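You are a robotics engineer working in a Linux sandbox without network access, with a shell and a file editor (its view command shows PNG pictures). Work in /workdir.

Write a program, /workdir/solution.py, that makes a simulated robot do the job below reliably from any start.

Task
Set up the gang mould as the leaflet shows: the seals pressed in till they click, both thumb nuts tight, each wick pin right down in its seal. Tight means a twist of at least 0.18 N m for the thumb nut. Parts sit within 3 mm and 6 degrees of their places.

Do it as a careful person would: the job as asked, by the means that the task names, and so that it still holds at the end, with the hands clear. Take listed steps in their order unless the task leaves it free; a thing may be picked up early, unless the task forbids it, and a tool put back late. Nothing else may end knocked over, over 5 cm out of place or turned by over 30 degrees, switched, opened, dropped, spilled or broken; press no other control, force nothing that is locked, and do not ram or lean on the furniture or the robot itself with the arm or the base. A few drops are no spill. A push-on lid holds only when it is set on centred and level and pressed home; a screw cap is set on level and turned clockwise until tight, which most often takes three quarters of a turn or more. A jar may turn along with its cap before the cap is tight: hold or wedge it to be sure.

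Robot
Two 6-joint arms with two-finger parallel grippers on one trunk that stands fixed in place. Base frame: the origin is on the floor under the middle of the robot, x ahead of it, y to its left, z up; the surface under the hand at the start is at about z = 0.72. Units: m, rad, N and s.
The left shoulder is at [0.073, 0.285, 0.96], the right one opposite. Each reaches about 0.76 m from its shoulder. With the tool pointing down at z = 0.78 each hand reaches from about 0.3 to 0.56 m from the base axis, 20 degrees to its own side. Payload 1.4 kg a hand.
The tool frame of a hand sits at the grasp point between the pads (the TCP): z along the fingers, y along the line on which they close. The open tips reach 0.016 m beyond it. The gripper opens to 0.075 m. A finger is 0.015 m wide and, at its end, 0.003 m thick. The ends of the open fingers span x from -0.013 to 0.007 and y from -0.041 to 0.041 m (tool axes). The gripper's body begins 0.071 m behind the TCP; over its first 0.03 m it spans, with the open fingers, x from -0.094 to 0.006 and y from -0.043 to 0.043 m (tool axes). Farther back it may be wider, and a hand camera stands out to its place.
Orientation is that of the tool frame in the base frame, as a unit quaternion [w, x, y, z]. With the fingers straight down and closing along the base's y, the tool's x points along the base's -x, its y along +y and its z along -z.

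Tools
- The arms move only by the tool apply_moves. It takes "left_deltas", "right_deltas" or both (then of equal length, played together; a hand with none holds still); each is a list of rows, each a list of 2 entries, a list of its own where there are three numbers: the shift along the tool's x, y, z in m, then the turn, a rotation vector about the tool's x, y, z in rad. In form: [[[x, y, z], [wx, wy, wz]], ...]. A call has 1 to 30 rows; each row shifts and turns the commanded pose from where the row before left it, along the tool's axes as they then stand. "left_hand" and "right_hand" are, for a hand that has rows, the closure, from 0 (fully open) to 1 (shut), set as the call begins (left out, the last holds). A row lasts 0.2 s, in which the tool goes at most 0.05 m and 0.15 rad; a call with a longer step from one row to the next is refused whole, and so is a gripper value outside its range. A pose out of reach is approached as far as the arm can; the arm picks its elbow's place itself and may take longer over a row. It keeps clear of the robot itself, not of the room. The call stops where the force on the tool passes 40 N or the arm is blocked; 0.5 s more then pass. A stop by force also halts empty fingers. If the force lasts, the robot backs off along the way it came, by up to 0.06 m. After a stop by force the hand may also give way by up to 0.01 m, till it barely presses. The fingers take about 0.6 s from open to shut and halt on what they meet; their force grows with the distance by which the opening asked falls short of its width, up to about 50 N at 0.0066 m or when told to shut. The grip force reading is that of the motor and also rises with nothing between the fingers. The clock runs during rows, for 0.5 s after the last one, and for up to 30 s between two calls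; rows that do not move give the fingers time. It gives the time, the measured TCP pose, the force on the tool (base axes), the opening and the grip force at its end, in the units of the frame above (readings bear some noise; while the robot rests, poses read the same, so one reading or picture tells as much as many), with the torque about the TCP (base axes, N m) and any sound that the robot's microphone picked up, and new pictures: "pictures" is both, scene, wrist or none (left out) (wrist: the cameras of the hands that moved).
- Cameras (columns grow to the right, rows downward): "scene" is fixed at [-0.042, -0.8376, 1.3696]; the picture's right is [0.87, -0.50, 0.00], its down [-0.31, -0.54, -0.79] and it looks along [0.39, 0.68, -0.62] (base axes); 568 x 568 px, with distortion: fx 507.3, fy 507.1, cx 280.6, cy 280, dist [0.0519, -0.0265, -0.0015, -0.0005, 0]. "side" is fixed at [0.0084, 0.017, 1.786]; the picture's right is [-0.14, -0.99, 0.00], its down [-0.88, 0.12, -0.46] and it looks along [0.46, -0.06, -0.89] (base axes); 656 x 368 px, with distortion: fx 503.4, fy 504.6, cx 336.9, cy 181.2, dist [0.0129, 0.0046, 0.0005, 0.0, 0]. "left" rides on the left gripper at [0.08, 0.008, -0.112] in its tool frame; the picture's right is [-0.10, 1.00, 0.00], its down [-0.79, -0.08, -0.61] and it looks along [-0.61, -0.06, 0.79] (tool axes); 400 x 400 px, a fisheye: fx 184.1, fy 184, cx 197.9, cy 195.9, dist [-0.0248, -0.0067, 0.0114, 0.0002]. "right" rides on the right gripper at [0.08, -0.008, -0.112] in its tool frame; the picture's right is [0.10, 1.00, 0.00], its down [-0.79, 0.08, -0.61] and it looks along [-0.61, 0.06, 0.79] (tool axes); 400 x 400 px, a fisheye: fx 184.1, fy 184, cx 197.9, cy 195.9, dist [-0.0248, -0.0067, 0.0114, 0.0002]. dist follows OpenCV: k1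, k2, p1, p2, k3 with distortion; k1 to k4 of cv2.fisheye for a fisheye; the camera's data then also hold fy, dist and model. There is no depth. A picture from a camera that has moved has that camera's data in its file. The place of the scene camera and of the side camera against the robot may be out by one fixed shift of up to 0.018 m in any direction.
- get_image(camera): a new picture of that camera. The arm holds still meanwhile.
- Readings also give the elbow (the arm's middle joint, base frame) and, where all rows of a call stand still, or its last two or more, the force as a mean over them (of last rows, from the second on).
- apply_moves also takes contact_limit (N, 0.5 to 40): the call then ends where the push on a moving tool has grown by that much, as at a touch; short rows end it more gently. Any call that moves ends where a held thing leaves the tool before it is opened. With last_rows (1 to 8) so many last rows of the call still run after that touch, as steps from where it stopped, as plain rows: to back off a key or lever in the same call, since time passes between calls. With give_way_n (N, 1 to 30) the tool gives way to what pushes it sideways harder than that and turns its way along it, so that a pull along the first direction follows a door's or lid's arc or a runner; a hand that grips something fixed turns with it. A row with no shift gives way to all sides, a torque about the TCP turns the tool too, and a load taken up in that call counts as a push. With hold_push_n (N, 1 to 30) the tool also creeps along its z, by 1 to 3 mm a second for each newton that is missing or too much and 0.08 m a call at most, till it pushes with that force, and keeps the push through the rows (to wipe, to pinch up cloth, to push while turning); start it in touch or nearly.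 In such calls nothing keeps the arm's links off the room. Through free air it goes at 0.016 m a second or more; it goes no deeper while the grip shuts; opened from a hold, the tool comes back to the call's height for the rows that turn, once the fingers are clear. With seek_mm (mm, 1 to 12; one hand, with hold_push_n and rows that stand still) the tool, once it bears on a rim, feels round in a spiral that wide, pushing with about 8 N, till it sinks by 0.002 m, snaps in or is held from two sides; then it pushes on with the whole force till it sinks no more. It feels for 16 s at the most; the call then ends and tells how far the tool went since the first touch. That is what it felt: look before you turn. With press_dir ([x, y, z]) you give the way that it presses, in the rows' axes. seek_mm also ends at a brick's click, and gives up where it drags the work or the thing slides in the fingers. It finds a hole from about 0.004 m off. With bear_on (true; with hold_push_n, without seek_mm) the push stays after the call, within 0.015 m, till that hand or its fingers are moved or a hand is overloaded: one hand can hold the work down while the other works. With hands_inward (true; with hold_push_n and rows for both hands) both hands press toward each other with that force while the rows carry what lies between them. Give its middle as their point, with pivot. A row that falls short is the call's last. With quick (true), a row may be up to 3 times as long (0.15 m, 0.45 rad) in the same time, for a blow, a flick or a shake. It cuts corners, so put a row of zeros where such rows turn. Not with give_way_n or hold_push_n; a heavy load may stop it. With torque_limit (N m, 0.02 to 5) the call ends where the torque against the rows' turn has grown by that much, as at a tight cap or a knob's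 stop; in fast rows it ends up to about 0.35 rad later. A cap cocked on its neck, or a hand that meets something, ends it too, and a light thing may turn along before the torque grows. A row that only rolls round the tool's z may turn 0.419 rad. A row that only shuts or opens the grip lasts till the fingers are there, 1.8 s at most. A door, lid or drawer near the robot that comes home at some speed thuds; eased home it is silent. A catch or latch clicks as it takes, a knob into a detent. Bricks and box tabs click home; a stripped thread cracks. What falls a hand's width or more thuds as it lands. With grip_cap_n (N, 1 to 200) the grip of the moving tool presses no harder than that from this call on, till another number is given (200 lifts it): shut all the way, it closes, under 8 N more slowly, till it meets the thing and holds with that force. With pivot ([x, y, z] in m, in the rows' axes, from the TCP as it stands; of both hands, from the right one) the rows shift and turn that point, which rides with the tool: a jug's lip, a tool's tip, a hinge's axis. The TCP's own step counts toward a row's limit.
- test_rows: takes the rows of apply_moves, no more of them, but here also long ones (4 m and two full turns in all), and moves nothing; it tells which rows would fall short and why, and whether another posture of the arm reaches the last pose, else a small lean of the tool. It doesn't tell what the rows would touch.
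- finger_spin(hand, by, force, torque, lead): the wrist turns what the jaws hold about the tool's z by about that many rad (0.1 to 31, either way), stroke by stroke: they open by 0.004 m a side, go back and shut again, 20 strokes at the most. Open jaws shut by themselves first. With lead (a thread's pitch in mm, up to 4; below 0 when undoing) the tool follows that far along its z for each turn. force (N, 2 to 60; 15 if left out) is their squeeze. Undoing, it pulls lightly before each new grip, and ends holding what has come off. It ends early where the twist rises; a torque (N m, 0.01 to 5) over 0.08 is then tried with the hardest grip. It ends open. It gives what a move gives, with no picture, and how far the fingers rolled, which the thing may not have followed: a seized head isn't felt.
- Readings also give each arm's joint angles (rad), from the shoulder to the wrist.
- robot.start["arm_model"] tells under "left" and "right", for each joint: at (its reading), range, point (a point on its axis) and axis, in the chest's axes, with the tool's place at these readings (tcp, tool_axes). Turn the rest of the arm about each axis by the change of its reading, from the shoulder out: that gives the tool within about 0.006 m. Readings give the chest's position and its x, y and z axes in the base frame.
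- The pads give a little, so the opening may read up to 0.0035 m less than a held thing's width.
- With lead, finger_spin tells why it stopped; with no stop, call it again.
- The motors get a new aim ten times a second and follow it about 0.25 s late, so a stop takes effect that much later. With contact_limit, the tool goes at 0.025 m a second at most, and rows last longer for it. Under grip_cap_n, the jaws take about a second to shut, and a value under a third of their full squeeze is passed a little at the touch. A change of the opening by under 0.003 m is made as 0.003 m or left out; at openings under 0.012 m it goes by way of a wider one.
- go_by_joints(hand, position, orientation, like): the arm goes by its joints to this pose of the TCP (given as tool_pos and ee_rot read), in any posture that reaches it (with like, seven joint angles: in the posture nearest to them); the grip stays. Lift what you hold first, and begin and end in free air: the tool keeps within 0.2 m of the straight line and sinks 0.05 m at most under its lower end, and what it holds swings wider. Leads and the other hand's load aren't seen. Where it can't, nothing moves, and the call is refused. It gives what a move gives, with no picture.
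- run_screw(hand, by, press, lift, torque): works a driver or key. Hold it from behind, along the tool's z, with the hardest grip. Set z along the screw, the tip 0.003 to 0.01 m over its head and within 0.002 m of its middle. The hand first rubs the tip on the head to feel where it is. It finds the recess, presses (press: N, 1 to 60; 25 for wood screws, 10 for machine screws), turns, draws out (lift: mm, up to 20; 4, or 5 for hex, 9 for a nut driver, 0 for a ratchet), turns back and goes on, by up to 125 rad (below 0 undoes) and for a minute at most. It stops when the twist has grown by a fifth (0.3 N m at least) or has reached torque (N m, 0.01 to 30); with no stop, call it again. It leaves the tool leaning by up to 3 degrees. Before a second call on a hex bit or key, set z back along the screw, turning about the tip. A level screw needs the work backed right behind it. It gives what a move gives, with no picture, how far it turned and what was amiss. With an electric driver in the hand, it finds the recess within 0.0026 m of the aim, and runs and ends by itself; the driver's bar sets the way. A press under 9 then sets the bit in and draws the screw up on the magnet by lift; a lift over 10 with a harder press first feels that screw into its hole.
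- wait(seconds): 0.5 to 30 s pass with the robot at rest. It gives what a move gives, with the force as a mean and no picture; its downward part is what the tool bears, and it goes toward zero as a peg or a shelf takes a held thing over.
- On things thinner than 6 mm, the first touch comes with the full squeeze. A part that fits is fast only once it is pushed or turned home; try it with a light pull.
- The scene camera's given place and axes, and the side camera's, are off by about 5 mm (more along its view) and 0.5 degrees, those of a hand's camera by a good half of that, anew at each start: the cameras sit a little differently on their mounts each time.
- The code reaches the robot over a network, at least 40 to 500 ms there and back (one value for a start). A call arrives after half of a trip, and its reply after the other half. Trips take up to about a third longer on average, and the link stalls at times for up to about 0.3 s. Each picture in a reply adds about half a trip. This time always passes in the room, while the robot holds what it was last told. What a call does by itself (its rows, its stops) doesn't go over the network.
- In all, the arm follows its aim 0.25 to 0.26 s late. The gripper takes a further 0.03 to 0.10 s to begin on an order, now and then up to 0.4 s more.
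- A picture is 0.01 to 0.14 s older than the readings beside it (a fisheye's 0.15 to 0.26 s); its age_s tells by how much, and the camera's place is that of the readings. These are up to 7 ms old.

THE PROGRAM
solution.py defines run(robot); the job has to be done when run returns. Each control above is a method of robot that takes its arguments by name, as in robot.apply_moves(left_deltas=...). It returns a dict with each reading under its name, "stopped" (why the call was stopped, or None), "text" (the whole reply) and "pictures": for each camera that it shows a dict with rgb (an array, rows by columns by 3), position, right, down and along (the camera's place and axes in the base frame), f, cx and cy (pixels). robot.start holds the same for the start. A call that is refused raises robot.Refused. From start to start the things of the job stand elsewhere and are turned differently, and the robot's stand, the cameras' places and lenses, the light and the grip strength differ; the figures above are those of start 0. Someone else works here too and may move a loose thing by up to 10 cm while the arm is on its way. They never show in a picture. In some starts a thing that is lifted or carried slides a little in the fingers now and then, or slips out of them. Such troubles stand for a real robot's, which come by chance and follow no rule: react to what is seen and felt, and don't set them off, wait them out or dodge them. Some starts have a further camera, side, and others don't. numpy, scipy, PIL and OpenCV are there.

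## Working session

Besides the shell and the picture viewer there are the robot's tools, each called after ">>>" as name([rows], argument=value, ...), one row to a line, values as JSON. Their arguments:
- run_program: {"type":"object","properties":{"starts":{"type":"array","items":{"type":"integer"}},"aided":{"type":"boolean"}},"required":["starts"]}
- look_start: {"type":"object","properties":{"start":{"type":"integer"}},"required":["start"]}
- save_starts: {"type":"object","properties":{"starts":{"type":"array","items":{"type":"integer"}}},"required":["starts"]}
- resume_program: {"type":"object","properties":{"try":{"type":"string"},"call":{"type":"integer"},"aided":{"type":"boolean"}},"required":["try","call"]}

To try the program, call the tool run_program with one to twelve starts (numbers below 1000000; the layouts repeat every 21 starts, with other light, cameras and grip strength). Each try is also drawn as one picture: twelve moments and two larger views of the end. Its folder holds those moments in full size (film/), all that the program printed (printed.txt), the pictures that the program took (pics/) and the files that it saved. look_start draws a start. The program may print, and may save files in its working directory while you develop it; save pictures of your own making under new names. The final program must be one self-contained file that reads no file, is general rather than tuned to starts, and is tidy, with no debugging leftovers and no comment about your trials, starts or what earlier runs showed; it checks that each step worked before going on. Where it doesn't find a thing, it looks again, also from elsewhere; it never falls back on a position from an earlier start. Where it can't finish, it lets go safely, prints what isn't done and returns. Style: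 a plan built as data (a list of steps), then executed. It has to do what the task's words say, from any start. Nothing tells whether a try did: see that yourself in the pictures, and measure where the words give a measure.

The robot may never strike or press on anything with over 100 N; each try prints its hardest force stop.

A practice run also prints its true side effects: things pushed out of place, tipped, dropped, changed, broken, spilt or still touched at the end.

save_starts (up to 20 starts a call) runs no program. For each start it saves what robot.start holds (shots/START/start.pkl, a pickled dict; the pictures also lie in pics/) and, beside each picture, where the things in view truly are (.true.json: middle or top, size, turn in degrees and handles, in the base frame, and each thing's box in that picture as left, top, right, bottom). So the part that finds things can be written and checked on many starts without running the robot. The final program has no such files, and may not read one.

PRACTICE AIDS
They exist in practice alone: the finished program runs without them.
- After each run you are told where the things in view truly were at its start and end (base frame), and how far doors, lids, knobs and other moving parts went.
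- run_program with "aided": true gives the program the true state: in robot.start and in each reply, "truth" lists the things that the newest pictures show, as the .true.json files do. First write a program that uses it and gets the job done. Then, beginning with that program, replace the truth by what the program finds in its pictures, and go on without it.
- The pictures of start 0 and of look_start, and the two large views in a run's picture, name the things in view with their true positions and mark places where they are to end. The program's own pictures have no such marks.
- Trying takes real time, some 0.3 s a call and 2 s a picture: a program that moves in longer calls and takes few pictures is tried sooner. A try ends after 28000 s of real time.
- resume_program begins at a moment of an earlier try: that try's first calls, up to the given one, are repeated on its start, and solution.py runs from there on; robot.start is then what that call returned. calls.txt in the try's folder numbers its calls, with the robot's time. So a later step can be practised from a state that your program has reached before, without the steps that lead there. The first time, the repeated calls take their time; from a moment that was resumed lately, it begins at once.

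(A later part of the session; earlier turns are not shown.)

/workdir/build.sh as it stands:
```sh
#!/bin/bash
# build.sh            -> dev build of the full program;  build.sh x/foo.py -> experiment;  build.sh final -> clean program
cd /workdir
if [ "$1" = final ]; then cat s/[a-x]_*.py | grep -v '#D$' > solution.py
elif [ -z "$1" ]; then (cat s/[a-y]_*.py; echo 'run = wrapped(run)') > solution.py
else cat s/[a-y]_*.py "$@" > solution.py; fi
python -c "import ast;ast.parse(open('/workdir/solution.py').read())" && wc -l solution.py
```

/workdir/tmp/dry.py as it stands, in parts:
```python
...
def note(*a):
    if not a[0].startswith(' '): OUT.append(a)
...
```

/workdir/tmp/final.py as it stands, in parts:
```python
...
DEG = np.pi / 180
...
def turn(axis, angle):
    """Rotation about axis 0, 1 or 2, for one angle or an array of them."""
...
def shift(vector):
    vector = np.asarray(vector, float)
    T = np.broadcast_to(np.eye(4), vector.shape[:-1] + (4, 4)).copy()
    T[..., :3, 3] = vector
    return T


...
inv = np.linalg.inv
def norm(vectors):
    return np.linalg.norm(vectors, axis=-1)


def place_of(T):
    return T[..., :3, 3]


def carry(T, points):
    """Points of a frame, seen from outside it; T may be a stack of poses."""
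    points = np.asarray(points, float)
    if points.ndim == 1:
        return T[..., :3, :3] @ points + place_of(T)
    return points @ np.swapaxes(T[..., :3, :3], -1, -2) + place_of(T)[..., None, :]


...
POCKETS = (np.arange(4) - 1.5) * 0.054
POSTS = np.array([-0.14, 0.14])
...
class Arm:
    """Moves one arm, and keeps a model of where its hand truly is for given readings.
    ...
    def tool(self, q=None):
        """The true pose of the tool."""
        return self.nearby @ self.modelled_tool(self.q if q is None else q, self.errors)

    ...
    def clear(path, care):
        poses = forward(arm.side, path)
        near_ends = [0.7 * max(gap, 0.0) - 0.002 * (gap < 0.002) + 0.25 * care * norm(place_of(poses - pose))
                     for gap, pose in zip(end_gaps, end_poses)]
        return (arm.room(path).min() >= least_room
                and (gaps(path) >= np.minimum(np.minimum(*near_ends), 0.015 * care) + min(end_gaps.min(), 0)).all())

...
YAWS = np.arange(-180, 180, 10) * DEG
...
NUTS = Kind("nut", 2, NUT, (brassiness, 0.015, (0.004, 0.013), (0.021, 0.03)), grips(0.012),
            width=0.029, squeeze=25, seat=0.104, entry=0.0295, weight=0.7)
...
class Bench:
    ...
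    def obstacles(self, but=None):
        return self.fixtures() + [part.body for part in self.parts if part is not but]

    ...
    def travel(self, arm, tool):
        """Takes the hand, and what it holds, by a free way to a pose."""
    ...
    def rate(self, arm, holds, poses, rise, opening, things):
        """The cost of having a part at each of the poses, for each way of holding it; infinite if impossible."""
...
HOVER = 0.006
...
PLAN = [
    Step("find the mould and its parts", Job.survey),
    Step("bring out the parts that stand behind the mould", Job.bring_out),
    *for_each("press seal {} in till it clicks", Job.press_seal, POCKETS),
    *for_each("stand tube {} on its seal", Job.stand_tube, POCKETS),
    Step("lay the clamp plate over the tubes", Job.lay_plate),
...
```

```bash
cd /workdir && sed -n 250,407p s/h_handling.py; grep -n "def fasten_nut" -A45 s/i_steps.py; sed -n 1,211p s/b_shapes.py | grep -n "^[A-Z_]* *=\|^def \|^class " ; cat tmp/dry.py
```

```text
            arm.send([STILL] * 2)
        if not -0.006 < arm.opening - kind.width < 0.0015:
            return False
        if kind is SEALS:
            arm.press(arm.q, TIP, 10)
            arm.grip(kind.squeeze)
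            arm.glide([arm.q])
        return True

    def lift(self, arm):
        """Takes the held part straight up from where it waited, or out of its seat."""
        part, rise = arm.part, arm.part.kind.exit
        if part.seat is not None:
            rise = part.seat[2, 3] + part.kind.entry + 2 * HOVER - (arm.tool() @ arm.hold)[2, 3]
        arm.slide(shift(max(rise, 0) * Z) @ arm.tool())

    def pick(self, arm, part, hold, yaw):
        """Takes a part up."""
        kind = part.kind

        def grasp():
            return part.pose @ turn(2, yaw) @ inv(hold)

        self.park(self.other(arm))
        arm.open_to(kind.width + (0.02 if part.seat is None else 0.012))
        self.travel(arm, grasp() @ shift(-BACK_OFF * Z))
        for least in (0.42, 0.3):
            self.locate(part, self.look(arm), least)
            arm.slide(grasp())
        if not self.take_hold(arm, kind, grasp()):
            self.lose(part)
            raise Trouble(f"the fingers missed the {kind.name}")
        arm.part, arm.hold = part, hold @ shift(six_of(inv(arm.tool() @ hold) @ part.pose @ turn(2, yaw))[:3])
        arm.hold[1, 3], arm.weight = hold[1, 3], kind.weight
        part.clicked = False
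        if part.seat is None:
            taken_from = part.home if kind is PINS and part.home is not None else part.pose
            part.home = shift(place_of(taken_from - part.pose)) @ part.pose @ turn(2, yaw)
        self.lift(arm)
        if kind not in UPRIGHT:
            self.measure_hold(arm)

    def hover(self, arm, mouth):
        """Brings the held part over the mouth of its seat, and takes a picture there."""
        self.travel(arm, shift(4 * HOVER * Z) @ mouth @ inv(arm.hold))
        arm.trails = []
        arm.come_down(shift(2 * HOVER * Z) @ mouth @ inv(arm.hold))
        return self.measure_hold(arm)

    def offset(self, arm, pose):
        """Where the held part's foot is, seen from a place."""
        return place_of(arm.tool() @ arm.hold - pose)

    def peck(self, arm, mouth, depth):
        """Comes down over a mouth till the held part is true to it, then goes that far below it."""
        for _ in range(4):
            arm.come_down(shift(HOVER * Z) @ mouth @ inv(arm.hold))
            miss = self.offset(arm, shift(HOVER * Z) @ mouth)
            note('   over', mm(miss), mm(six_of(inv(mouth) @ arm.tool() @ arm.hold)[3:]))  #D
            if norm(miss * [1, 1, 0.3]) < 0.0013:
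                break
        if miss[2] > 0.006:
            raise Trouble(f"something is in the way of the {arm.part.kind.name}")
        arm.go_on_down(shift(-depth * Z) @ mouth @ inv(arm.hold))

    def is_down(self, arm, pose, height, aside=0.009):
        """Whether the held part's foot is below that height over a place, and not beside it."""
        offset = self.offset(arm, pose)
        note('   at', mm(offset), mm((arm.tool() @ arm.hold)[:2, 2]), arm.reading[arm.side + '_wrist_force'], mm(arm.opening), 'need', mm(height))  #D
        return offset[2] < height and norm(offset[:2]) < aside

    def entries(self, arm, mouth, bite):
        """Tries the held part on its seat's mouth, ever farther from the middle; yields when it sinks that deep."""
        self.hover(arm, mouth)
        brim = 0.0  # how much higher than expected the part has stood on the mouth
        for number, nudge in enumerate(NUDGES, 1):
            self.peck(arm, shift(nudge) @ mouth, 0.004)
            sunk = shift(nudge + (self.offset(arm, mouth)[2] - 0.002) * Z) @ mouth
            arm.wiggle(arm.joints_for(sunk @ inv(arm.hold)), place_of(arm.hold), 2.2, 1.2)
            brim = np.clip(self.offset(arm, mouth)[2] - 0.0003, brim, 0.0015)
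            entered = self.is_down(arm, mouth, brim - bite)
            if entered:
                yield
                arm.glide([arm.q])
            if entered or number % 3 == 0:
                arm.come_down(shift(2 * HOVER * Z) @ mouth @ inv(arm.hold))
                self.measure_hold(arm)
        raise Trouble(f"the {arm.part.kind.name} does not go into its place")

    def enter(self, arm, mouth, bite):
        next(self.entries(arm, mouth, bite))

    def let_go(self, arm):
        """Opens the fingers as wide as the things nearby allow, and backs the hand off."""
        part, arm.weight = arm.part, 0.0
        arm.glide([arm.q])
        part.pose = arm.tool() @ arm.hold
        way = arm.tool() @ shift(np.linspace(0, -BACK_OFF, 5)[:, None] * Z)
        margins, things = np.arange(0.02, 0.004, -0.003), self.obstacles(part)
        gaps = [clearance(way, finger_balls(part.kind.width + margin), things).min() for margin in margins]
        margin = margins[(np.minimum(gaps, margins / 2) + 0.1 * margins).argmax()]
        note('   let go', mm(margin), mm(gaps))  #D
        if part.kind in UPRIGHT:  # it comes to rest between the fingers before it can roll away
            arm.open_to(part.kind.width + 0.004)
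            arm.send([STILL] * 10)
        arm.open_to(part.kind.width + margin)
        arm.part = None
        arm.send([STILL] * 2)
        arm.slide(way[-1])

    def set_down(self, arm, goal):
        """Puts the held part down on the table or on its rest."""
        part = arm.part
        self.travel(arm, shift(0.012 * Z) @ goal @ inv(arm.hold))
        if part.kind not in UPRIGHT:
            with suppress(Trouble):
                self.measure_hold(arm)
        arm.slide(goal @ inv(arm.hold), 0.04)
        arm.press(arm.joints_for(goal @ inv(arm.hold)), place_of(arm.hold), 1.5 + arm.weight)
        self.let_go(arm)
        x, y, _ = place_of(part.pose)
        if part.kind.shape is PLATE:
            if norm(place_of(goal - self.rest)[:2]) < 0.015:
                part.kind, part.pose = PLATES, standing(x, y, PLATE_REST, yaw_of(self.rest))
        elif part.kind not in UPRIGHT or part.kind is FALLEN[TUBES] and tilt_of(goal) < 0.3:
            part.kind, part.pose = UPRIGHT.get(part.kind, part.kind), standing(x, y, goal[2, 3])
        part.doubtful = part.kind in UPRIGHT

    def set_aside(self, arm):
        """Puts the held part down in a free place, in any way that it can lie there."""
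        part, options = arm.part, [(np.inf, None)]
        kind = part.kind = FALLEN.get(part.kind, part.kind)
        tilts = [tilt for tilt in (0, kind.rests[0], 180) if tilt in kind.rests]
        for pose, costs, further, _ in self.layings(part, tilts, arm.hold[None]) if kind in UPRIGHT else ():
            options.append((costs[arm].min() + further, pose @ turn(2, kind.yaws[costs[arm].argmin()])))
        _, goal = min(options, key=lambda option: option[0])
        if goal is None:
            raise Trouble(f"there is no place to put the {kind.name} down")
        self.set_down(arm, goal)

    def fetch(self, kind, seat):
        """Gets a part of this kind into a hand that can seat it; returns that arm and the pose to give the part."""
        for arm in self.arms:
            if arm.part:
                poses, things = seat @ turn(2, kind.yaws), self.obstacles(arm.part)
                costs = self.rate(arm, arm.hold[None], poses, kind.entry + HOVER, kind.width + 0.005, things)
                return arm, poses[costs.argmin()]
        for _ in range(6):
            move = self.choose(kind, seat)
            note('move', kind.name, move.arm.side, f2([move.cost, np.arccos(-move.hold[2, 2]) / DEG, move.yaw / DEG, yaw_of(move.goal) / DEG]), mm(place_of(move.part.pose)), move.final or (mm(place_of(move.goal)), f2([tilt_of(move.part.pose) / DEG, tilt_of(move.goal) / DEG])))  #D
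            self.pick(move.arm, move.part, move.hold, move.yaw)
            if move.final:
                move.part.kind = kind
                return move.arm, move.goal
            self.set_down(move.arm, move.goal)
        raise Trouble(f"no hand can bring a {kind.name} to its place")


133:    def fasten_nut(self, y):
134-        """Drops a nut onto its stud, screws it tight and looks whether it bears on the plate."""
135-        def insert(arm, goal):
136-            self.enter(arm, shift(NUTS.entry * Z) @ goal, 0.0045)
137-            self.lower(arm, goal, [0.015, 0.007])
138-
139-        nut = self.put(NUTS, y, insert, proud=0.008)
140-        nut.seated = False
141-        if not self.sits(self.tighten(nut), nut):
142-            raise Trouble("the nut is not down on the plate")
143-        nut.pose, nut.seated = nut.seat, True
144-
145-    def widest_stroke(self, nut):
146-        """The arm that can best turn a nut, and its tool's poses over one clockwise stroke."""
147-        holds, options = grips(0.0145), []
148-        for arm in self.arms:
149-            costs = self.rate(arm, holds, nut.pose @ turn(2, YAWS), 0.004, NUT_GAP, self.obstacles(nut))
150-            for span in range(3, 15):
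151-                worst = np.lib.stride_tricks.sliding_window_view(costs, span + 1, axis=1).max(-1)
152-                k, first = np.unravel_index(worst.argmin(), worst.shape)
153-                yaws = np.linspace(YAWS[first + span], YAWS[first], 4 * int(span / 1.7) + 5)
154-                options.append((worst[k, first] + 8 / span, arm, nut.pose @ turn(2, yaws) @ inv(holds[k])))
155-        cost, arm, tools = min(options, key=lambda option: option[0])
156-        note('stroke', arm.side, f2(cost), len(tools), f2(np.arccos(-tools[0, 2, 2]) / DEG))  #D
157-        if cost == np.inf:
158-            raise Trouble("no hand can turn the nut")
159-        return arm, tools
160-
161-    def twist(self, arm, q, wait, **options):
162-        """One stroke with the fingers shut, and the way back with them open; returns the readings at its end."""
163-        arm.closure = 1.0
164-        with suppress(Trouble):
165-            arm.play(np.vstack([q[:1]] * wait + [arm.pressing(q[1:], TIP, -Z)]), **options)
166-        reading, reached = arm.reading, norm(q - arm.aim).argmin()
167-        note('   twist', options, len(q), reading[arm.side + "_moment"][2], reached, mm(arm.opening))  #D
168-        arm.open_to(NUT_GAP)
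169-        arm.play([arm.aim] * (3 if reading["stopped"] else 1) + list(q[reached::-1]), quick=True)
170-        return reading
171-
172-    def holds_out(self, arm, q, force):
173-        """Whether the nut stops a slow stroke with the twist that it needs."""
174-        arm.grip(force)
175-        arm.send([STILL] * 2)
176-        return "torque grew" in (self.twist(arm, q, 0, torque_limit=TIGHT)["stopped"] or "")
177-
178-    def tighten(self, nut):
3:PLAIN = np.zeros(3)  # an edge with any change of colour; the others name the colour that lies inside it
4:BLUISH = np.array([-1, 0, 1]) / np.sqrt(2)
5:REDDISH = np.array([1, -2, 0]) / np.sqrt(5)
6:GREENISH = np.array([-3, 5, -2]) / np.sqrt(38)
7:BRASSY = np.array([0, 0, -1])
8:DARK = -np.ones(3) / np.sqrt(3)
12:def edge_rows(points, tangents, outwards, tint, side):
17:def rim(radius, z, tint, side=ANY, y=0.0, count=32):
24:def stroke(a, b, outward, tint, side=ANY, step=0.005):
31:def border(hx, hy, z, tint, side=ANY, corner=0.006):
38:def drum(radius, z0, z1, y=0.0, x=0.0):
42:def block(hx, hy, z0, z1, x=0.0, y=0.0):
46:class Shape:
91:class Tumbled(Shape):
119:POCKETS = (np.arange(4) - 1.5) * 0.054
120:POSTS = np.array([-0.14, 0.14])
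122:PLATE_REST = TABLE + 0.012
124:BASE = Shape([block(0.04, 0.16, 0, BASE_TOP)] + [drum(0.01, 0, POST_TOP, y) for y in POSTS]
128:PLATE = Shape([block(0.028, 0.158, 0, 0.008)],
132:SEAL = Shape([drum(0.019, 0, 0.007), drum(0.0156, 0.007, 0.015), drum(0.013, 0.015, 0.0166)],
136:TUBE = Shape([drum(0.019, 0, 0.102), drum(0.0228, 0.073, 0.076), drum(0.017, 0.102, 0.104)],
140:HUB_TOP = 0.019
141:CAP = Shape([drum(0.023, 0, 0.0156), drum(0.0065, 0.0156, HUB_TOP)],
144:NUT = Shape([drum(0.0146, 0.0075, 0.0204), drum(0.0081, 0, 0.0075)],
148:PIN = Shape([drum(0.0064, 0.129, 0.1457), drum(0.0015, 0, 0.129)],
151:RACKED_PIN = Shape(PIN.solids, [PIN.edges], [PIN.flanks[0], (0.0017, 0.045, 0.126, 0, DARK)])
152:PIN_HEAD = 0.1315  # the height at which it is gripped
153:PIN_POINT = 0.0015  # the height at which the rod is last seen
154:RACK = Shape([block(0.014, 0.09, 0, 0.04)])
155:MOULD = Shape([block(0.028, 0.158, 0, 0.125), block(0.023, 0.104, 0, 0.136)])
156:REST = Shape([block(0.036, 0.004, -0.012, 0, y=y) for y in (-0.117, 0.117)] + [block(0.005, 0.117, -0.012, -0.008)])
157:TRUNK = Shape([block(0.147, 0.42, 0.797, 0.851)] + [drum(0.05, 0.8, 1.044, y, x=0.049) for y in (-0.3, 0.3)])
158:RACK_HOLES = (np.arange(4) - 1.5) * 0.046
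159:RACK_TOP = 0.0425  # the height at which its holes are seen
160:LEAFLET_LEAN = turn(1, 30 * DEG)
161:LEAFLET = Shape([block(0.1, 0.214, 0, 0.297, x=0.1)],
166:FINGER = MM * np.array([[16, 2.4, -4], [14, 2.6, -5.5], [7, 3.9, -11.5], [0, 5.1, -17.2], [-7, 6.2, -22.1],
169:TIP = np.array([0.003, 0, 0.012])  # the middle of the finger tips' round ends, in the tool frame
170:FINGER_BACK = 0.0064
171:CAMERA_MOUNT = {
177:def finger_shape(opening):
189:def hand_pieces(opening):
199:def finger_balls(opening):
207:BODY_BALLS = np.array([[x, y, -0.086, 0.022] for x in (-0.079, -0.044, -0.008) for y in (-0.033, 0, 0.033)]
# dry run of the plan on true layouts with an ideal arm and blind (always agreeing) vision: dry.py layout...
import sys,pickle,os,glob,json,time,numpy as np
src=open('/workdir/solution.py').read(); log=pickle.load(open('/workdir/runs/007_start9/log.pkl','rb')); D='/workdir/tmp/rp%s'%sys.argv[1]; os.makedirs(D,exist_ok=True); os.chdir(D)
exec(src)
def fit(views,things,cov,scales,frame=None,blockers=()): return Match(things[0][1] if frame is None else frame,cov.copy(),100,1.)
def sight(*a,**k): return None
def pull_to_rod_end(*a): return 0
def spot_share(*a): return 1
def keep_view(v): pass
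def checkpoint(*a): pass
View.mask_hand=lambda *a:None
def note(*a):
    if not a[0].startswith(' '): OUT.append(a)
def truths(s):
    out={}
    for f in glob.glob('/workdir/shots/%d/pics/*.true.json'%(s%21)):
        for t in json.load(open(f))['things']: out[(t['name'],tuple(t['centre']))]=t
    return list(out.values())
class Fake:
    class Refused(Exception): pass
    n=0
    start=dict(log[36][2]); last=dict(start); pics={**log[35][2]['pictures'],**[e for e in log[1:] if 'left' in e[2].get('pictures',{})][0][2]['pictures']}
    def __getattr__(s,name):
        def f(**kw):
            r=dict(s.last); r['stopped']=None; r['text']=''; s.n+=1
            for h in SHOULDER:
                if h+'_deltas' in kw:
                    arm=sys._getframe(1).f_locals['self']; T=forward(h,arm.command); k=3 if kw.get('quick') else 1
                    for row in kw[h+'_deltas']: assert norm(row[0])<=.05*k and norm(row[1])<=.15*k,row
                    frames=[]; fr=sys._getframe(2)
                    while fr: frames.append(fr); fr=fr.f_back
                    names=[f.f_code.co_name for f in frames]
                    if 'press' in names and 'press_seal' in names and 'insert' in names: r['text']='heard: snap'
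                    if names[1]=='play' and 'press' not in names:
                        T=forward(h,np.array(frames[2].f_locals['q'] if 'wiggle' in names else frames[1].f_locals['aims'][-1])); x,y,z,w=Rotation.from_matrix(T[:3,:3]).as_quat(); r[h+'_ee_rot']=[w,x,y,z]; r[h+'_tool_pos']=place_of(T)
                    r['pictures']=s.pics; r['clock']+=.2*len(kw[h+'_deltas'])+.5
                    if 'torque_limit' in kw: r['stopped']='the torque grew'
                    if arm.closure<1: r[h+'_gripper_width']=.075*(1-arm.closure)
                    elif 'grip' in names and 'pick' in names: r[h+'_gripper_width']=[f.f_locals['kind'].width for f in frames if 'kind' in f.f_locals][0]
            s.last=r; return r
        return f
import signal
def alarm(*a): raise KeyError("timeout "+"".join(traceback.format_stack()[-7:-1]))
signal.signal(signal.SIGALRM,alarm)
for s in map(int,sys.argv[1:]):
    signal.alarm(70); np.random.seed(s)
    OUT=[]; t0=time.time(); robot=Fake(); job=Job(robot); T=truths(s); K={'tip seal':SEALS,'mould tube':TUBES,'centring cap':CAPS}
    for a in job.arms:
        a.errors=0*a.errors; a.aim=a.command=posture(a,*PARK); a.play([a.aim])
    p=[t for t in T if t['name']=='clamp plate'][0]['centre']; job.rest=standing(*p[:2],PLATE_REST); job.base=standing(p[0]+.135,p[1]); job.rack=job.base@shift([.085,-.3,0])
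    job.leaflet=job.base@shift([.13 if s==0 else .105,0,0])@LEAFLET_LEAN
    job.parts=[Part(PLATES,job.rest)]+[Part(PINS,job.rack@shift([0,y,.004])) for y in RACK_HOLES]+[Part(K[t['name']],standing(*t['centre'][:2])) for t in T if t['name'] in K]
    for kind,n,side in ((SEALS,4,1),(TUBES,4,1),(CAPS,4,-1),(NUTS,2,-1)):
        while sum(q.kind is kind for q in job.parts)<n:
            xy=np.array([np.random.uniform(.28,.5),side*np.random.uniform(.2,.5)])
            if min(sh.distance(carry(inv(ps),[*xy,.73])) for sh,ps in job.obstacles())>.05: job.parts.append(Part(kind,standing(*xy)))
    try:
        for step in PLAN[1:]: step.action(job,*step.arguments)
    except Exception as e: OUT.append(("FAIL",step.text,str(e),[f.name for f in traceback.extract_tb(e.__traceback__)][1:]))
    line_=[]
    for o in OUT:
        if o[0]=='move': line_.append('%s%s%.1f/%d%s'%(o[1][0],o[2][0].upper(),o[3][0],o[3][1],'' if o[5] is True else '>'))
        elif o[0]!='stroke': line_.append(str(o))
    print(s,round(robot.last['clock']),round(time.time()-t0),' '.join(line_),flush=True)
```

```bash
cd /workdir && sed -n 1,75p s/b_shapes.py; grep -n "^TUBE\|^NUT\|^MOULD\|^POCKETS\|^POSTS\|^SEAL\|^PLATE\|^BASE\|^RACK\|^LEAFLET" -A2 s/b_shapes.py; grep -n "def glide" -A32 s/d_arm.py; grep -n "def press_seal" -A50 s/i_steps.py
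```

```text
# ---------------------------------------------------------------- shapes of the parts and of the hand

PLAIN = np.zeros(3)  # an edge with any change of colour; the others name the colour that lies inside it
BLUISH = np.array([-1, 0, 1]) / np.sqrt(2)
REDDISH = np.array([1, -2, 0]) / np.sqrt(5)
GREENISH = np.array([-3, 5, -2]) / np.sqrt(38)
BRASSY = np.array([0, 0, -1])
DARK = -np.ones(3) / np.sqrt(3)
ANY, FAR, NEAR = 0, -1, 1  # an edge counts from all sides, or only on the side away from or toward the camera


def edge_rows(points, tangents, outwards, tint, side):
    columns = [points, tangents, outwards, tint, [side]]
    return np.hstack([np.broadcast_to(c, (len(points), np.shape(c)[-1])) for c in columns])


def rim(radius, z, tint, side=ANY, y=0.0, count=32):
    """A level circle; with a negative radius it is the rim of a hole."""
    angles = (np.arange(count) + 0.5) * 2 * np.pi / count
    out = np.stack([np.cos(angles), np.sin(angles), 0 * angles], 1)
    return edge_rows([0, y, z] + abs(radius) * out, np.cross(Z, out), np.sign(radius) * out, tint, side)


def stroke(a, b, outward, tint, side=ANY, step=0.005):
    a, b = np.array(a, float), np.array(b, float)
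    count = max(2, round(norm(b - a) / step))
    points = a + (np.arange(count)[:, None] + 0.5) / count * (b - a)
    return edge_rows(points, (b - a) / norm(b - a), outward, tint, side)


def border(hx, hy, z, tint, side=ANY, corner=0.006):
    """A level rectangle without its corners."""
    return np.vstack([stroke([s * hx, corner - hy, z], [s * hx, hy - corner, z], s * X, tint, side) for s in (-1, 1)]
                     + [stroke([corner - hx, s * hy, z], [hx - corner, s * hy, z], s * Y, tint, side, 0.003)
                        for s in (-1, 1)])


def drum(radius, z0, z1, y=0.0, x=0.0):
    return [x, y, 0, 0, radius, z0, z1]


def block(hx, hy, z0, z1, x=0.0, y=0.0):
    return [x, y, hx, hy, 0, z0, z1]


class Shape:
    """A rigid thing in its own frame, whose origin is the middle of its foot.

    `solids` (drums and blocks) give its bulk. `edges` and `flanks` (radius, z0, z1, y, tint of a round wall)
    give what a camera sees of it.
    """

    def __init__(self, solids, edges=(), flanks=()):
        self.solids = np.array(solids, float).reshape(-1, 7)
        self.edges = np.vstack([np.zeros((0, 13)), *edges])
        self.flanks = list(flanks)

    def distance(self, points):
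        """Signed distance of points from the bulk."""
        p, s = points[..., None, :], self.solids
        dx, dy = abs(p[..., 0] - s[:, 0]) - s[:, 2], abs(p[..., 1] - s[:, 1]) - s[:, 3]
        out = np.hypot(np.maximum(dx, 0), np.maximum(dy, 0)) + np.minimum(np.maximum(dx, dy), 0) - s[:, 4]
        up = np.maximum(s[:, 5] - p[..., 2], p[..., 2] - s[:, 6])
        return (np.hypot(np.maximum(out, 0), np.maximum(up, 0)) + np.minimum(np.maximum(out, up), 0)).min(-1)

    def hides(self, eye, points, margin=0.0):
        """Which of the points lie behind the bulk."""
        s, ray = self.solids, (points - eye)[:, None] + 1e-9
        reach = s[:, 2:4] + s[:, 4:5]
        low, high = np.c_[s[:, :2] - reach, s[:, 5]] - margin, np.c_[s[:, :2] + reach, s[:, 6]] + margin
        a, b = (low - eye) / ray, (high - eye) / ray
        first, last = np.maximum(np.minimum(a, b).max(-1), 0), np.minimum(np.maximum(a, b).min(-1), 1)
        axis, flat = s[:, :2] - eye[:2], ray[..., :2]
        nearest = np.clip((axis * flat).sum(-1) / (flat ** 2).sum(-1), first, last)
        return ((first < last) & ((s[:, 4] == 0) | (norm(nearest[..., None] * flat - axis) < s[:, 4] + margin))).any(1)
119:POCKETS = (np.arange(4) - 1.5) * 0.054
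120:POSTS = np.array([-0.14, 0.14])
121:BASE_TOP, POST_TOP, STUD_TOP = 0.016, 0.0965, 0.1335
122:PLATE_REST = TABLE + 0.012
123-
124:BASE = Shape([block(0.04, 0.16, 0, BASE_TOP)] + [drum(0.01, 0, POST_TOP, y) for y in POSTS]
125-             + [drum(0.004, POST_TOP, STUD_TOP, y) for y in POSTS],
126-             [border(0.0402, 0.1599, BASE_TOP, BLUISH)]
--
128:PLATE = Shape([block(0.028, 0.158, 0, 0.008)],
129-              [border(0.0278, 0.1578, 0.008, BLUISH, FAR)]
130-              + [rim(-0.0195, 0.008, BLUISH, FAR, y, 24) for y in POCKETS]
--
132:SEAL = Shape([drum(0.019, 0, 0.007), drum(0.0156, 0.007, 0.015), drum(0.013, 0.015, 0.0166)],
133-             [rim(0.019, 0, REDDISH, NEAR), rim(0.019, 0.007, REDDISH, FAR), rim(0.0141, 0.0166, REDDISH, FAR),
134-              rim(0.0156, 0.00704, PLAIN, NEAR)],
--
136:TUBE = Shape([drum(0.019, 0, 0.102), drum(0.0228, 0.073, 0.076), drum(0.017, 0.102, 0.104)],
137-             [rim(-0.0157, 0.104, -DARK), rim(0.019, 0.102, PLAIN, NEAR), rim(0.02275, 0.076, PLAIN),
138-              rim(0.019, 0.0761, PLAIN, NEAR), rim(0.019, 0, PLAIN, NEAR)],
--
144:NUT = Shape([drum(0.0146, 0.0075, 0.0204), drum(0.0081, 0, 0.0075)],
145-            [rim(0.0146, 0.0075, BRASSY, NEAR), rim(0.0146, 0.0204, PLAIN), rim(-0.004, 0.0204, -DARK, count=12),
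146-             rim(0.0081, 0, PLAIN, NEAR, count=16)],
--
151:RACKED_PIN = Shape(PIN.solids, [PIN.edges], [PIN.flanks[0], (0.0017, 0.045, 0.126, 0, DARK)])
152-PIN_HEAD = 0.1315  # the height at which it is gripped
153-PIN_POINT = 0.0015  # the height at which the rod is last seen
154:RACK = Shape([block(0.014, 0.09, 0, 0.04)])
155:MOULD = Shape([block(0.028, 0.158, 0, 0.125), block(0.023, 0.104, 0, 0.136)])
156-REST = Shape([block(0.036, 0.004, -0.012, 0, y=y) for y in (-0.117, 0.117)] + [block(0.005, 0.117, -0.012, -0.008)])
157-TRUNK = Shape([block(0.147, 0.42, 0.797, 0.851)] + [drum(0.05, 0.8, 1.044, y, x=0.049) for y in (-0.3, 0.3)])
158:RACK_HOLES = (np.arange(4) - 1.5) * 0.046
159:RACK_TOP = 0.0425  # the height at which its holes are seen
160:LEAFLET_LEAN = turn(1, 30 * DEG)
161:LEAFLET = Shape([block(0.1, 0.214, 0, 0.297, x=0.1)],
162-                [stroke(-0.2126 * Y, 0.2126 * Y, -Z, BLUISH, step=0.01)]
163-                + [stroke(s * 0.2126 * Y, s * 0.2126 * Y + 0.09 * Z, s * Y, BLUISH) for s in (-1, 1)])
143:    def glide(self, path, speed=0.2, rest=0):
144-        """Follows a path of joint angles from the present aim, with a soft start and stop."""
145-        path = np.vstack([self.aim, path])
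146-        if np.isnan(path).any():
147-            raise Trouble(f"the {self.side} hand cannot reach")
148-        steps = self.steps(path)
149-        rows = np.r_[0, np.cumsum(np.maximum(norm(steps[:, :3]), 0.33 * norm(steps[:, 3:])) / (0.2 * speed) + 1e-9)]
150-        count = int(np.ceil(rows[-1])) + (2 if rows[-1] > 2 else 0)
151-        pace = np.minimum(np.minimum(np.arange(1, count + 1), np.arange(count, 0, -1)), 3)
152-        marks = np.cumsum(pace) / pace.sum() * rows[-1]
153-        self.play(np.stack([np.interp(marks, rows, joint) for joint in path.T], 1), rest)
154-
155-    def anchor(self, q):
156-        """Goes to these joints by an absolute command, after which the aim is known exactly."""
157-        T = forward(self.side, q)
158-        x, y, z, w = Rotation.from_matrix(T[:3, :3]).as_quat().tolist()
159-        self.call(self.robot.go_by_joints, hand=self.side, position=place_of(T).tolist(), orientation=[w, x, y, z])
160-        self.aim = self.command = np.array(q)
161-
162-    def slide(self, tool, speed=0.08):
163-        """Takes the tool on a straight line to a true pose."""
164-        path = self.joints_for(line(self.tool(), tool))
165-        if self.room(path).min() < min(-0.07, self.room(self.q) - 0.02):
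166-            raise Trouble(f"the {self.side} hand cannot reach")
167-        self.glide(path + np.linspace(1, 0, len(path) + 1)[1:, None] * (self.aim - self.q), speed)
168-
169-    def settle(self, tool, tolerance=1.3 * MM):
170-        """Shakes the friction out of the joints till the finger tips rest where that pose puts them."""
171-        goal, trails = self.joints_for(tool), []
172-        while len(trails) < 4 and norm((carry(self.tool(), TIP) - carry(tool, TIP)) * [1, 1, 0.7]) > tolerance:
173-            aim = goal + np.sum(trails, 0) / (len(trails) + 1)
174-            with suppress(Trouble):
175-                self.play(np.vstack([aim + SHAKE, aim]))
88:    def press_seal(self, y):
89-        """Presses a seal into its pocket, harder and harder till it clicks."""
90-        def clicks(arm):
91-            q = arm.q
92-            for force in (18, 22, 26, 30, 33):
93-                arm.press(q, place_of(arm.hold), force)
94-                self.is_down(arm, arm.part.seat, 0)  #D
95-                if arm.part.clicked:
96-                    return True
97-            arm.glide([q])
98-            return False
99-
100-        def insert(arm, goal):
101-            for _ in self.entries(arm, shift(SEALS.entry * Z) @ goal, 0.0016):
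102-                if clicks(arm):
103-                    return
104-                arm.open_to(SEALS.width + 0.008)  # lets a seal that is askew in the fingers lie flat
105-                arm.send([STILL] * 3)
106-                if not self.take_hold(arm, SEALS, goal @ inv(arm.hold)):
107-                    raise Trouble("the fingers missed the seal")
108-                if clicks(arm):
109-                    return
110-
111-        self.put(SEALS, y, insert)
112-
113-    def stand_tube(self, y):
114-        """Stands a tube on its seal, with the collar up."""
115-        def insert(arm, goal):
116-            self.enter(arm, shift(TUBES.entry * Z) @ goal, 0.0045)
117-            self.lower(arm, goal, [0])
118-
119-        self.put(TUBES, y, insert)
120-
121-    def lay_plate(self):
122-        """Checks that all tubes stand, and lowers the plate over them and over the studs."""
123-        def insert(arm, goal):
124-            self.travel(arm, shift(0.55 * place_of(self.rest - goal) * [1, 1, 0] + 0.06 * Z) @ goal @ inv(arm.hold))
125-            self.measure_hold(arm)
126-            self.enter(arm, shift(PLATES.entry * Z) @ goal, 0.0045)
127-            self.lower(arm, goal, [0.02, 0.01, 0])
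128-
129-        for y in POCKETS:
130-            self.stand_tube(y)
131-        self.put(PLATES, 0, insert)
132-
133-    def fasten_nut(self, y):
134-        """Drops a nut onto its stud, screws it tight and looks whether it bears on the plate."""
135-        def insert(arm, goal):
136-            self.enter(arm, shift(NUTS.entry * Z) @ goal, 0.0045)
137-            self.lower(arm, goal, [0.015, 0.007])
138-
```

```bash
cd /workdir && cp solution.py tmp/final_047.py && sed -n 1,87p s/i_steps.py && sed -n 40,85p s/a_geometry.py
```

```text
# ---------------------------------------------------------------- the steps of the job

NUT_GAP = NUTS.width + 0.012
TIGHT = 0.25  # twist beyond the wrist's own friction
ASTRAY = shift(MM * np.array(list(product((-6, 0, 6), (-6, 0, 6), (0, 7, 14)))))
ASKEW = {kind: [turn(2, side) @ shift([out * MM, 0, up * MM]) @ turn(1, tilt * DEG) @ turn(2, -side)
                for side, (out, up, tilt) in product(YAWS[::4], ways)]
         for kind, ways in ((CAPS, [(3, 3, 11), (8, 3, 18), (13, 3, 26)]),  # perched on the rim of its tube
                            (PINS, [(10, 0, 4), (16, 0, 6.5), (13, 7, 5)]))}  # leaning beside the hub of its cap
GAUGE_SPOTS = 2 * [[-0.12, -0.02, 0.05], [-0.15, -0.06, 0.06], [-0.11, -0.1, 0.045]]  # seen from the rack
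PIN_NUDGES = shift(MM * np.array([[[0, 0, 0], [-3, 0, 0], [3, 0, 0]], [[0, 0, 0], [0, 3, 0], [0, -3, 0]],
                                  [[0, 0, 0], [-5, 0, 0], [5, 0, 0]], [[0, 0, 0], [0, 5, 0], [0, -5, 0]]]))


class Job(Handler):
    """Seats each kind of part in its own way, and checks that it sits."""

    def lower(self, arm, goal, heights):
        """Works the held part down its seat, stop by stop."""
        for height in heights:
            tool = shift(height * Z) @ goal @ inv(arm.hold)
            arm.slide(tool, 0.03)
            for push in (2.0, 3.0, 4.0):
                arm.wiggle(arm.joints_for(tool), place_of(arm.hold), push, 0.5 * push)
                if self.is_down(arm, goal, height + 0.003):
                    break
            else:
                raise Trouble(f"the {arm.part.kind.name} sticks on its way down")

    def in_seat(self, part, view, proud=0.0):
        """Whether a view shows a part level in its seat, or at most `proud` above it; None if it is not seen there."""
        kind, halfway = part.kind, shift(proud / 2 * Z)
        frame = part.seat @ shift(kind.spot[1] * Z)
        match = best_fit(view, [(kind.shape, part.seat @ halfway)], spread(0.002, 0.002 + proud / 3, 0.03, 1e-5),
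                         frame @ halfway, self.others(part), np.array([*ASTRAY, *ASKEW.get(kind, ())]))
        pose, offset = match.pose @ shift(-kind.spot[1] * Z), place_of(match.pose - frame)
        note('  seen', kind.name, match.count, f2([match.support, spot_share(view, pose, *kind.spot)]), mm(six_of(inv(frame) @ match.pose)), sys._getframe(2).f_code.co_name)  #D
        if match.support <= (0.4 if spot_share(view, pose, *kind.spot) > 0.15 else 0.7):
            return None
        part.pose = pose
        offset, ray = offset - np.clip(offset[2], 0, proud) * Z, place_of(frame) - view.eye
        offset -= 0.6 * ray * (offset @ ray) / (ray @ ray)  # the distance from the camera is the least certain
        return norm(offset) < 0.0045 and tilt_of(pose) < 6 * DEG

    def sits(self, arm, part, proud=0.0):
        """Looks, if need be from several sides, whether a part that was let go sits right."""
        for look in range(3):
            if look:
                arm.setbacks.append(arm.tool())
                arm = self.face(part)
            seated = self.in_seat(part, self.look(arm), proud)
            if seated is not None:
                return seated and (part.clicked or part.kind is not SEALS)
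        self.dropped.add(part.kind.name)
        self.parts.remove(part)
        raise Trouble(f"the {part.kind.name} is not at its place")

    def face(self, part):
        """Brings a camera close to the seat of a part; returns its arm."""
        kind, seating = part.kind, self.seating(part.kind, part.seat, part)
        arm = min(self.arms, key=lambda arm: seating[arm].min())
        k, j = np.unravel_index(seating[arm].argmin(), seating[arm].shape)
        self.park(self.other(arm))
        arm.open_to(kind.width + 0.012)
        self.travel(arm, part.seat @ turn(2, kind.yaws[j]) @ inv(kind.holds[k]) @ shift(-BACK_OFF * Z))
        return arm

    def put(self, kind, y, insert, proud=0.0):
        """Sees to it that a part of this kind sits in its seat, and returns it. `insert` takes it in, in the hand."""
        seat = self.seat(kind, y)
        part = self.brought_to(seat)
        if part and part.seated:
            return part
        for arm in self.arms:
            if arm.part and arm.part is not part:
                self.put_back(arm)
        if not part or part in [arm.part for arm in self.arms] or not self.sits(self.face(part), part, proud):
            arm, goal = self.fetch(kind, seat)
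            part = arm.part
            part.seat = seat
            insert(arm, goal)
            self.let_go(arm)
            if not self.sits(arm, part, proud):
                raise Trouble(f"the {kind.name} does not sit right")
        part.pose, part.seated = seat, True
        return part

    T[..., i, j] = -np.sin(angle)
    return T


def shift(vector):
    vector = np.asarray(vector, float)
    T = np.broadcast_to(np.eye(4), vector.shape[:-1] + (4, 4)).copy()
    T[..., :3, 3] = vector
    return T


def rigid(six):
    """The pose that a shift and a rotation vector stand for."""
    six = np.array(six, float)
    T = shift(six[..., :3])
    T[..., :3, :3] = Rotation.from_rotvec(six[..., 3:]).as_matrix()
    return T


def six_of(T):
    return np.concatenate([T[..., :3, 3], Rotation.from_matrix(T[..., :3, :3]).as_rotvec()], -1)


inv = np.linalg.inv


def norm(vectors):
    return np.linalg.norm(vectors, axis=-1)


def place_of(T):
    return T[..., :3, 3]


def carry(T, points):
    """Points of a frame, seen from outside it; T may be a stack of poses."""
    points = np.asarray(points, float)
    if points.ndim == 1:
        return T[..., :3, :3] @ points + place_of(T)
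    return points @ np.swapaxes(T[..., :3, :3], -1, -2) + place_of(T)[..., None, :]


def standing(x, y, z=TABLE, yaw=0.0):
    return shift(np.stack(np.broadcast_arrays(x, y, z), -1)) @ turn(2, yaw)
```

```bash
cd /workdir && python - <<'E'
p='s/i_steps.py'; t=open(p).read()
t=t.replace('''TIGHT = 0.25  # twist beyond the wrist's own friction
''','''TIGHT = 0.25  # twist beyond the wrist's own friction
LANE = 0.08  # how far in front of the row of tubes a nut is carried
''')
old='''    def fasten_nut(self, y):
        """Drops a nut onto its stud, screws it tight and looks whether it bears on the plate."""
        def insert(arm, goal):
'''
new='''    def skirt_tubes(self, arm, y, goal):
        """Carries a nut along the front of the mould to the stud at y: it is small enough to fall into a tube."""
        start = np.clip(carry(inv(self.base), place_of(arm.tool() @ arm.hold))[1], *POSTS)
        for along in np.linspace(start - y, 0, 3) if abs(start - y) > 0.04 else ():
            poses = shift(self.base[:3, :3] @ [-LANE, along, NUTS.entry + 4 * HOVER]) @ goal @ turn(2, YAWS)
            costs = self.rate(arm, arm.hold[None], poses, 0.0, NUTS.width, self.obstacles(arm.part))[0] + abs(YAWS)
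            note('lane', arm.side, mm(along), f2([costs.min(), YAWS[costs.argmin()] / DEG]))  #D
            if costs.min() < np.inf:
                self.travel(arm, poses[costs.argmin()] @ inv(arm.hold))

    def fasten_nut(self, y):
        """Drops a nut onto its stud, screws it tight and looks whether it bears on the plate."""
        def insert(arm, goal):
            self.skirt_tubes(arm, y, goal)
'''
assert old in t
t=t.replace(old,new); open(p,'w').write(t)
d=open('tmp/dry.py').read()
d=d.replace("import signal\n","""import signal
_play=Arm.play
NEAR_=[]
def play(self,aims,*a,**k):
    if self.part is not None and self.part.kind is NUTS:
        q=np.vstack([self.aim,np.array(aims)]); q=np.vstack([np.linspace(u,v,6) for u,v in zip(q,q[1:])])
        P=carry(inv(job.base),place_of(self.tool(q)@self.hold))
        NEAR_.append(min(norm(P[:,:2]-[0,y]).min() for y in POCKETS))
    return _play(self,aims,*a,**k)
Arm.play=play
""")
d=d.replace("for step in PLAN[1:]: step","NEAR_.clear()\n        for step in PLAN[1:13]: step")
d=d.replace("print(s,round","print('near %.0f'%(1000*min(NEAR_ or [9])),s,round")
open('tmp/dry2.py','w').write(d)
E
./build.sh && (python tmp/dry2.py 0 1 2 3 4 5 6 7 8 9 10 > tmp/d1.txt 2>&1 & python tmp/dry2.py 11 12 13 14 15 16 17 18 19 20 > tmp/d2.txt 2>&1; wait); cat tmp/d1.txt tmp/d2.txt | sed "s/[stp][LR][0-9./>]* //g; s/'lane', //g"; ./build.sh final
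```

```text
2360 solution.py
near 9000 0 87 3 ('FAIL', 'press seal 1 in till it clicks', '"local variable \'\'q\'\' is not defined"', ['press_seal', 'put', 'insert', 'entries', 'wiggle', 'play', 'play', 'send', 'call', 'f'])
near 9000 1 106 5 ('out', 'cap', [inf, 1.41], [509.0, -67.0, 720.0], [355.0, -270.0, 720.0]) ('FAIL', 'press seal 1 in till it clicks', '"local variable \'\'q\'\' is not defined"', ['press_seal', 'put', 'insert', 'entries', 'wiggle', 'play', 'play', 'send', 'call', 'f'])
near 9000 2 87 3 ('FAIL', 'press seal 1 in till it clicks', '"local variable \'\'q\'\' is not defined"', ['press_seal', 'put', 'insert', 'entries', 'wiggle', 'play', 'play', 'send', 'call', 'f'])
near 9000 3 87 3 ('FAIL', 'press seal 1 in till it clicks', '"local variable \'\'q\'\' is not defined"', ['press_seal', 'put', 'insert', 'entries', 'wiggle', 'play', 'play', 'send', 'call', 'f'])
near 9000 4 90 2 ('FAIL', 'press seal 1 in till it clicks', '"local variable \'\'q\'\' is not defined"', ['press_seal', 'put', 'insert', 'entries', 'wiggle', 'play', 'play', 'send', 'call', 'f'])
near 9000 5 86 2 ('FAIL', 'press seal 1 in till it clicks', '"local variable \'\'q\'\' is not defined"', ['press_seal', 'put', 'insert', 'entries', 'wiggle', 'play', 'play', 'send', 'call', 'f'])
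near 9000 6 88 3 ('FAIL', 'press seal 1 in till it clicks', '"local variable \'\'q\'\' is not defined"', ['press_seal', 'put', 'insert', 'entries', 'wiggle', 'play', 'play', 'send', 'call', 'f'])
near 9000 7 92 2 ('FAIL', 'press seal 1 in till it clicks', '"local variable \'\'q\'\' is not defined"', ['press_seal', 'put', 'insert', 'entries', 'wiggle', 'play', 'play', 'send', 'call', 'f'])
near 9000 8 85 3 ('FAIL', 'press seal 1 in till it clicks', '"local variable \'\'q\'\' is not defined"', ['press_seal', 'put', 'insert', 'entries', 'wiggle', 'play', 'play', 'send', 'call', 'f'])
near 9000 9 86 2 ('FAIL', 'press seal 1 in till it clicks', '"local variable \'\'q\'\' is not defined"', ['press_seal', 'put', 'insert', 'entries', 'wiggle', 'play', 'play', 'send', 'call', 'f'])
near 9000 10 87 2 ('FAIL', 'press seal 1 in till it clicks', '"local variable \'\'q\'\' is not defined"', ['press_seal', 'put', 'insert', 'entries', 'wiggle', 'play', 'play', 'send', 'call', 'f'])
near 9000 11 88 2 ('FAIL', 'press seal 1 in till it clicks', '"local variable \'\'q\'\' is not defined"', ['press_seal', 'put', 'insert', 'entries', 'wiggle', 'play', 'play', 'send', 'call', 'f'])
near 9000 12 91 2 ('FAIL', 'press seal 1 in till it clicks', '"local variable \'\'q\'\' is not defined"', ['press_seal', 'put', 'insert', 'entries', 'wiggle', 'play', 'play', 'send', 'call', 'f'])
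near 9000 13 87 2 ('FAIL', 'press seal 1 in till it clicks', '"local variable \'\'q\'\' is not defined"', ['press_seal', 'put', 'insert', 'entries', 'wiggle', 'play', 'play', 'send', 'call', 'f'])
near 9000 14 87 2 ('FAIL', 'press seal 1 in till it clicks', '"local variable \'\'q\'\' is not defined"', ['press_seal', 'put', 'insert', 'entries', 'wiggle', 'play', 'play', 'send', 'call', 'f'])
near 9000 15 88 2 ('FAIL', 'press seal 1 in till it clicks', '"local variable \'\'q\'\' is not defined"', ['press_seal', 'put', 'insert', 'entries', 'wiggle', 'play', 'play', 'send', 'call', 'f'])
near 9000 16 87 2 ('FAIL', 'press seal 1 in till it clicks', '"local variable \'\'q\'\' is not defined"', ['press_seal', 'put', 'insert', 'entries', 'wiggle', 'play', 'play', 'send', 'call', 'f'])
near 9000 17 91 2 ('FAIL', 'press seal 1 in till it clicks', '"local variable \'\'q\'\' is not defined"', ['press_seal', 'put', 'insert', 'entries', 'wiggle', 'play', 'play', 'send', 'call', 'f'])
near 9000 18 88 3 ('FAIL', 'press seal 1 in till it clicks', '"local variable \'\'q\'\' is not defined"', ['press_seal', 'put', 'insert', 'entries', 'wiggle', 'play', 'play', 'send', 'call', 'f'])
near 9000 19 88 3 ('FAIL', 'press seal 1 in till it clicks', '"local variable \'\'q\'\' is not defined"', ['press_seal', 'put', 'insert', 'entries', 'wiggle', 'play', 'play', 'send', 'call', 'f'])
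near 9000 20 87 3 ('FAIL', 'press seal 1 in till it clicks', '"local variable \'\'q\'\' is not defined"', ['press_seal', 'put', 'insert', 'entries', 'wiggle', 'play', 'play', 'send', 'call', 'f'])
2273 solution.py
```

```bash
cd /workdir && sed -i 's/_play=Arm.play/_play=Arm.glide/; s/^Arm.play=play/Arm.glide=tracked/; s/^def play(self,aims/def tracked(self,aims/' tmp/dry2.py && ./build.sh && (python tmp/dry2.py 0 1 2 3 4 5 6 7 8 9 10 > tmp/d1.txt 2>&1 & python tmp/dry2.py 11 12 13 14 15 16 17 18 19 20 > tmp/d2.txt 2>&1; wait); cat tmp/d1.txt tmp/d2.txt | sed "s/[stp][LR][0-9./>]* //g; s/'lane', //g"; ./build.sh final
```

```text
2360 solution.py
near 53 0 588 17 nR0.1/5 nR1.1/30 ('right', -280.0, [0.43, 0.0]) ('right', -140.0, [0.41, 0.0]) ('right', 0.0, [0.42, 0.0])
near 51 1 599 18 ('out', 'cap', [inf, 1.41], [509.0, -67.0, 720.0], [355.0, -270.0, 720.0]) nR0.1/5 nR1.3/35 ('right', -280.0, [0.57, 0.0]) ('right', -140.0, [0.56, 0.0]) ('right', 0.0, [0.57, 0.0])
near 59 2 602 18 nR0.4/15 nR0.9/0> nL0.4/15 ('left', -110.0, [0.14, 0.0]) ('left', -55.0, [0.11, 0.0]) ('left', 0.0, [0.11, 0.0])
near 51 3 585 16 nR0.2/10 nR1.7/40 ('right', -280.0, [0.74, 0.0]) ('right', -140.0, [0.73, 0.0]) ('right', 0.0, [0.74, 0.0])
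near 52 4 591 18 nR0.3/15 nR1.7/40 ('right', -280.0, [0.74, 0.0]) ('right', -140.0, [0.73, 0.0]) ('right', 0.0, [0.74, 0.0])
near 51 5 576 18 nR0.1/5 nR1.3/35 ('right', -280.0, [0.57, 0.0]) ('right', -140.0, [0.56, 0.0]) ('right', 0.0, [0.57, 0.0])
near 51 6 581 17 nR0.2/10 nR1.7/40 ('right', -280.0, [0.74, 0.0]) ('right', -140.0, [0.73, 0.0]) ('right', 0.0, [0.74, 0.0])
near 54 7 592 19 nR0.1/5 nR1.1/30 ('right', -280.0, [0.45, 0.0]) ('right', -140.0, [0.42, 0.0]) ('right', 0.0, [0.41, 0.0])
near 59 8 580 19 nR0.3/10 nL1.7/40 ('left', -280.0, [0.77, 0.0]) ('left', -140.0, [0.75, 0.0]) ('left', 0.0, [0.73, 0.0])
near 52 9 590 18 nR0.1/5 nR1.4/35 ('right', -280.0, [0.57, 0.0]) ('right', -140.0, [0.56, 0.0]) ('right', 0.0, [0.57, 0.0])
near 58 10 592 16 nR0.6/20 nL1.2/30 ('left', -280.0, [inf, -180.0]) ('left', -140.0, [1.08, 0.0]) ('left', 0.0, [0.42, 0.0])
near 52 11 593 18 nR0.2/5 nR1.3/35 ('right', -280.0, [0.57, 0.0]) ('right', -140.0, [0.56, 0.0]) ('right', 0.0, [0.57, 0.0])
near 53 12 599 15 nR0.1/5 nR1.0/30 ('right', -280.0, [0.43, 0.0]) ('right', -140.0, [0.41, 0.0]) ('right', 0.0, [0.42, 0.0])
near 59 13 585 15 nR0.4/15 nL1.6/40 ('left', -280.0, [0.78, 0.0]) ('left', -140.0, [0.74, 0.0]) ('left', 0.0, [0.73, 0.0])
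near 59 14 595 19 nR0.4/15 nR0.9/5> nL0.4/15 ('left', -65.0, [0.12, 0.0]) ('left', -32.5, [0.11, 0.0]) ('left', 0.0, [0.11, 0.0])
near 52 15 584 17 nR0.3/15 nR1.9/40 ('right', -280.0, [0.74, 0.0]) ('right', -140.0, [0.73, 0.0]) ('right', 0.0, [0.74, 0.0])
near 51 16 580 18 nR0.1/5 nR1.3/35 ('right', -280.0, [0.57, 0.0]) ('right', -140.0, [0.56, 0.0]) ('right', 0.0, [0.57, 0.0])
near 52 17 590 18 nR0.3/15 nR1.9/40 ('right', -280.0, [0.74, 0.0]) ('right', -140.0, [0.73, 0.0]) ('right', 0.0, [0.74, 0.0])
near 54 18 587 19 nR0.1/5 nR1.0/25 ('right', -280.0, [0.3, 0.0]) ('right', -140.0, [0.29, 0.0]) ('right', 0.0, [0.3, 0.0])
near 55 19 582 16 nR0.1/5 nR0.6/20 ('right', -280.0, [0.22, 0.0]) ('right', -140.0, [0.19, 0.0]) ('right', 0.0, [0.19, 0.0])
near 55 20 582 18 nR0.2/5 nR0.7/25 ('right', -280.0, [0.32, 0.0]) ('right', -140.0, [0.29, 0.0]) ('right', 0.0, [0.29, 0.0])
2273 solution.py
```

```bash
cd /workdir && cp -r s s_049 && ./build.sh final && cp solution.py tmp/final.py && python tmp/lint.py tmp/final.py; grep -c 'note(\|#D\|sys\.' solution.py; awk 'length>120' solution.py | wc -l; diff tmp/final_047.py solution.py
```

```text
2273 solution.py
nodoc __init__ 9
nodoc __init__ 12
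unused local redness b
unused local blueness g
unused local brassiness r
nodoc run 13
0
0
1848a1849
> LANE = 0.08  # how far in front of the row of tubes a nut is carried
1974a1976,1984
>     def skirt_tubes(self, arm, y, goal):
>         """Carries a nut along the front of the mould to the stud at y: it is small enough to fall into a tube."""
>         start = np.clip(carry(inv(self.base), place_of(arm.tool() @ arm.hold))[1], *POSTS)
>         for along in np.linspace(start - y, 0, 3) if abs(start - y) > 0.04 else ():
>             poses = shift(self.base[:3, :3] @ [-LANE, along, NUTS.entry + 4 * HOVER]) @ goal @ turn(2, YAWS)
>             costs = self.rate(arm, arm.hold[None], poses, 0.0, NUTS.width, self.obstacles(arm.part))[0] + abs(YAWS)
>             if costs.min() < np.inf:
>                 self.travel(arm, poses[costs.argmin()] @ inv(arm.hold))
> 
1977a1988
>             self.skirt_tubes(arm, y, goal)
```

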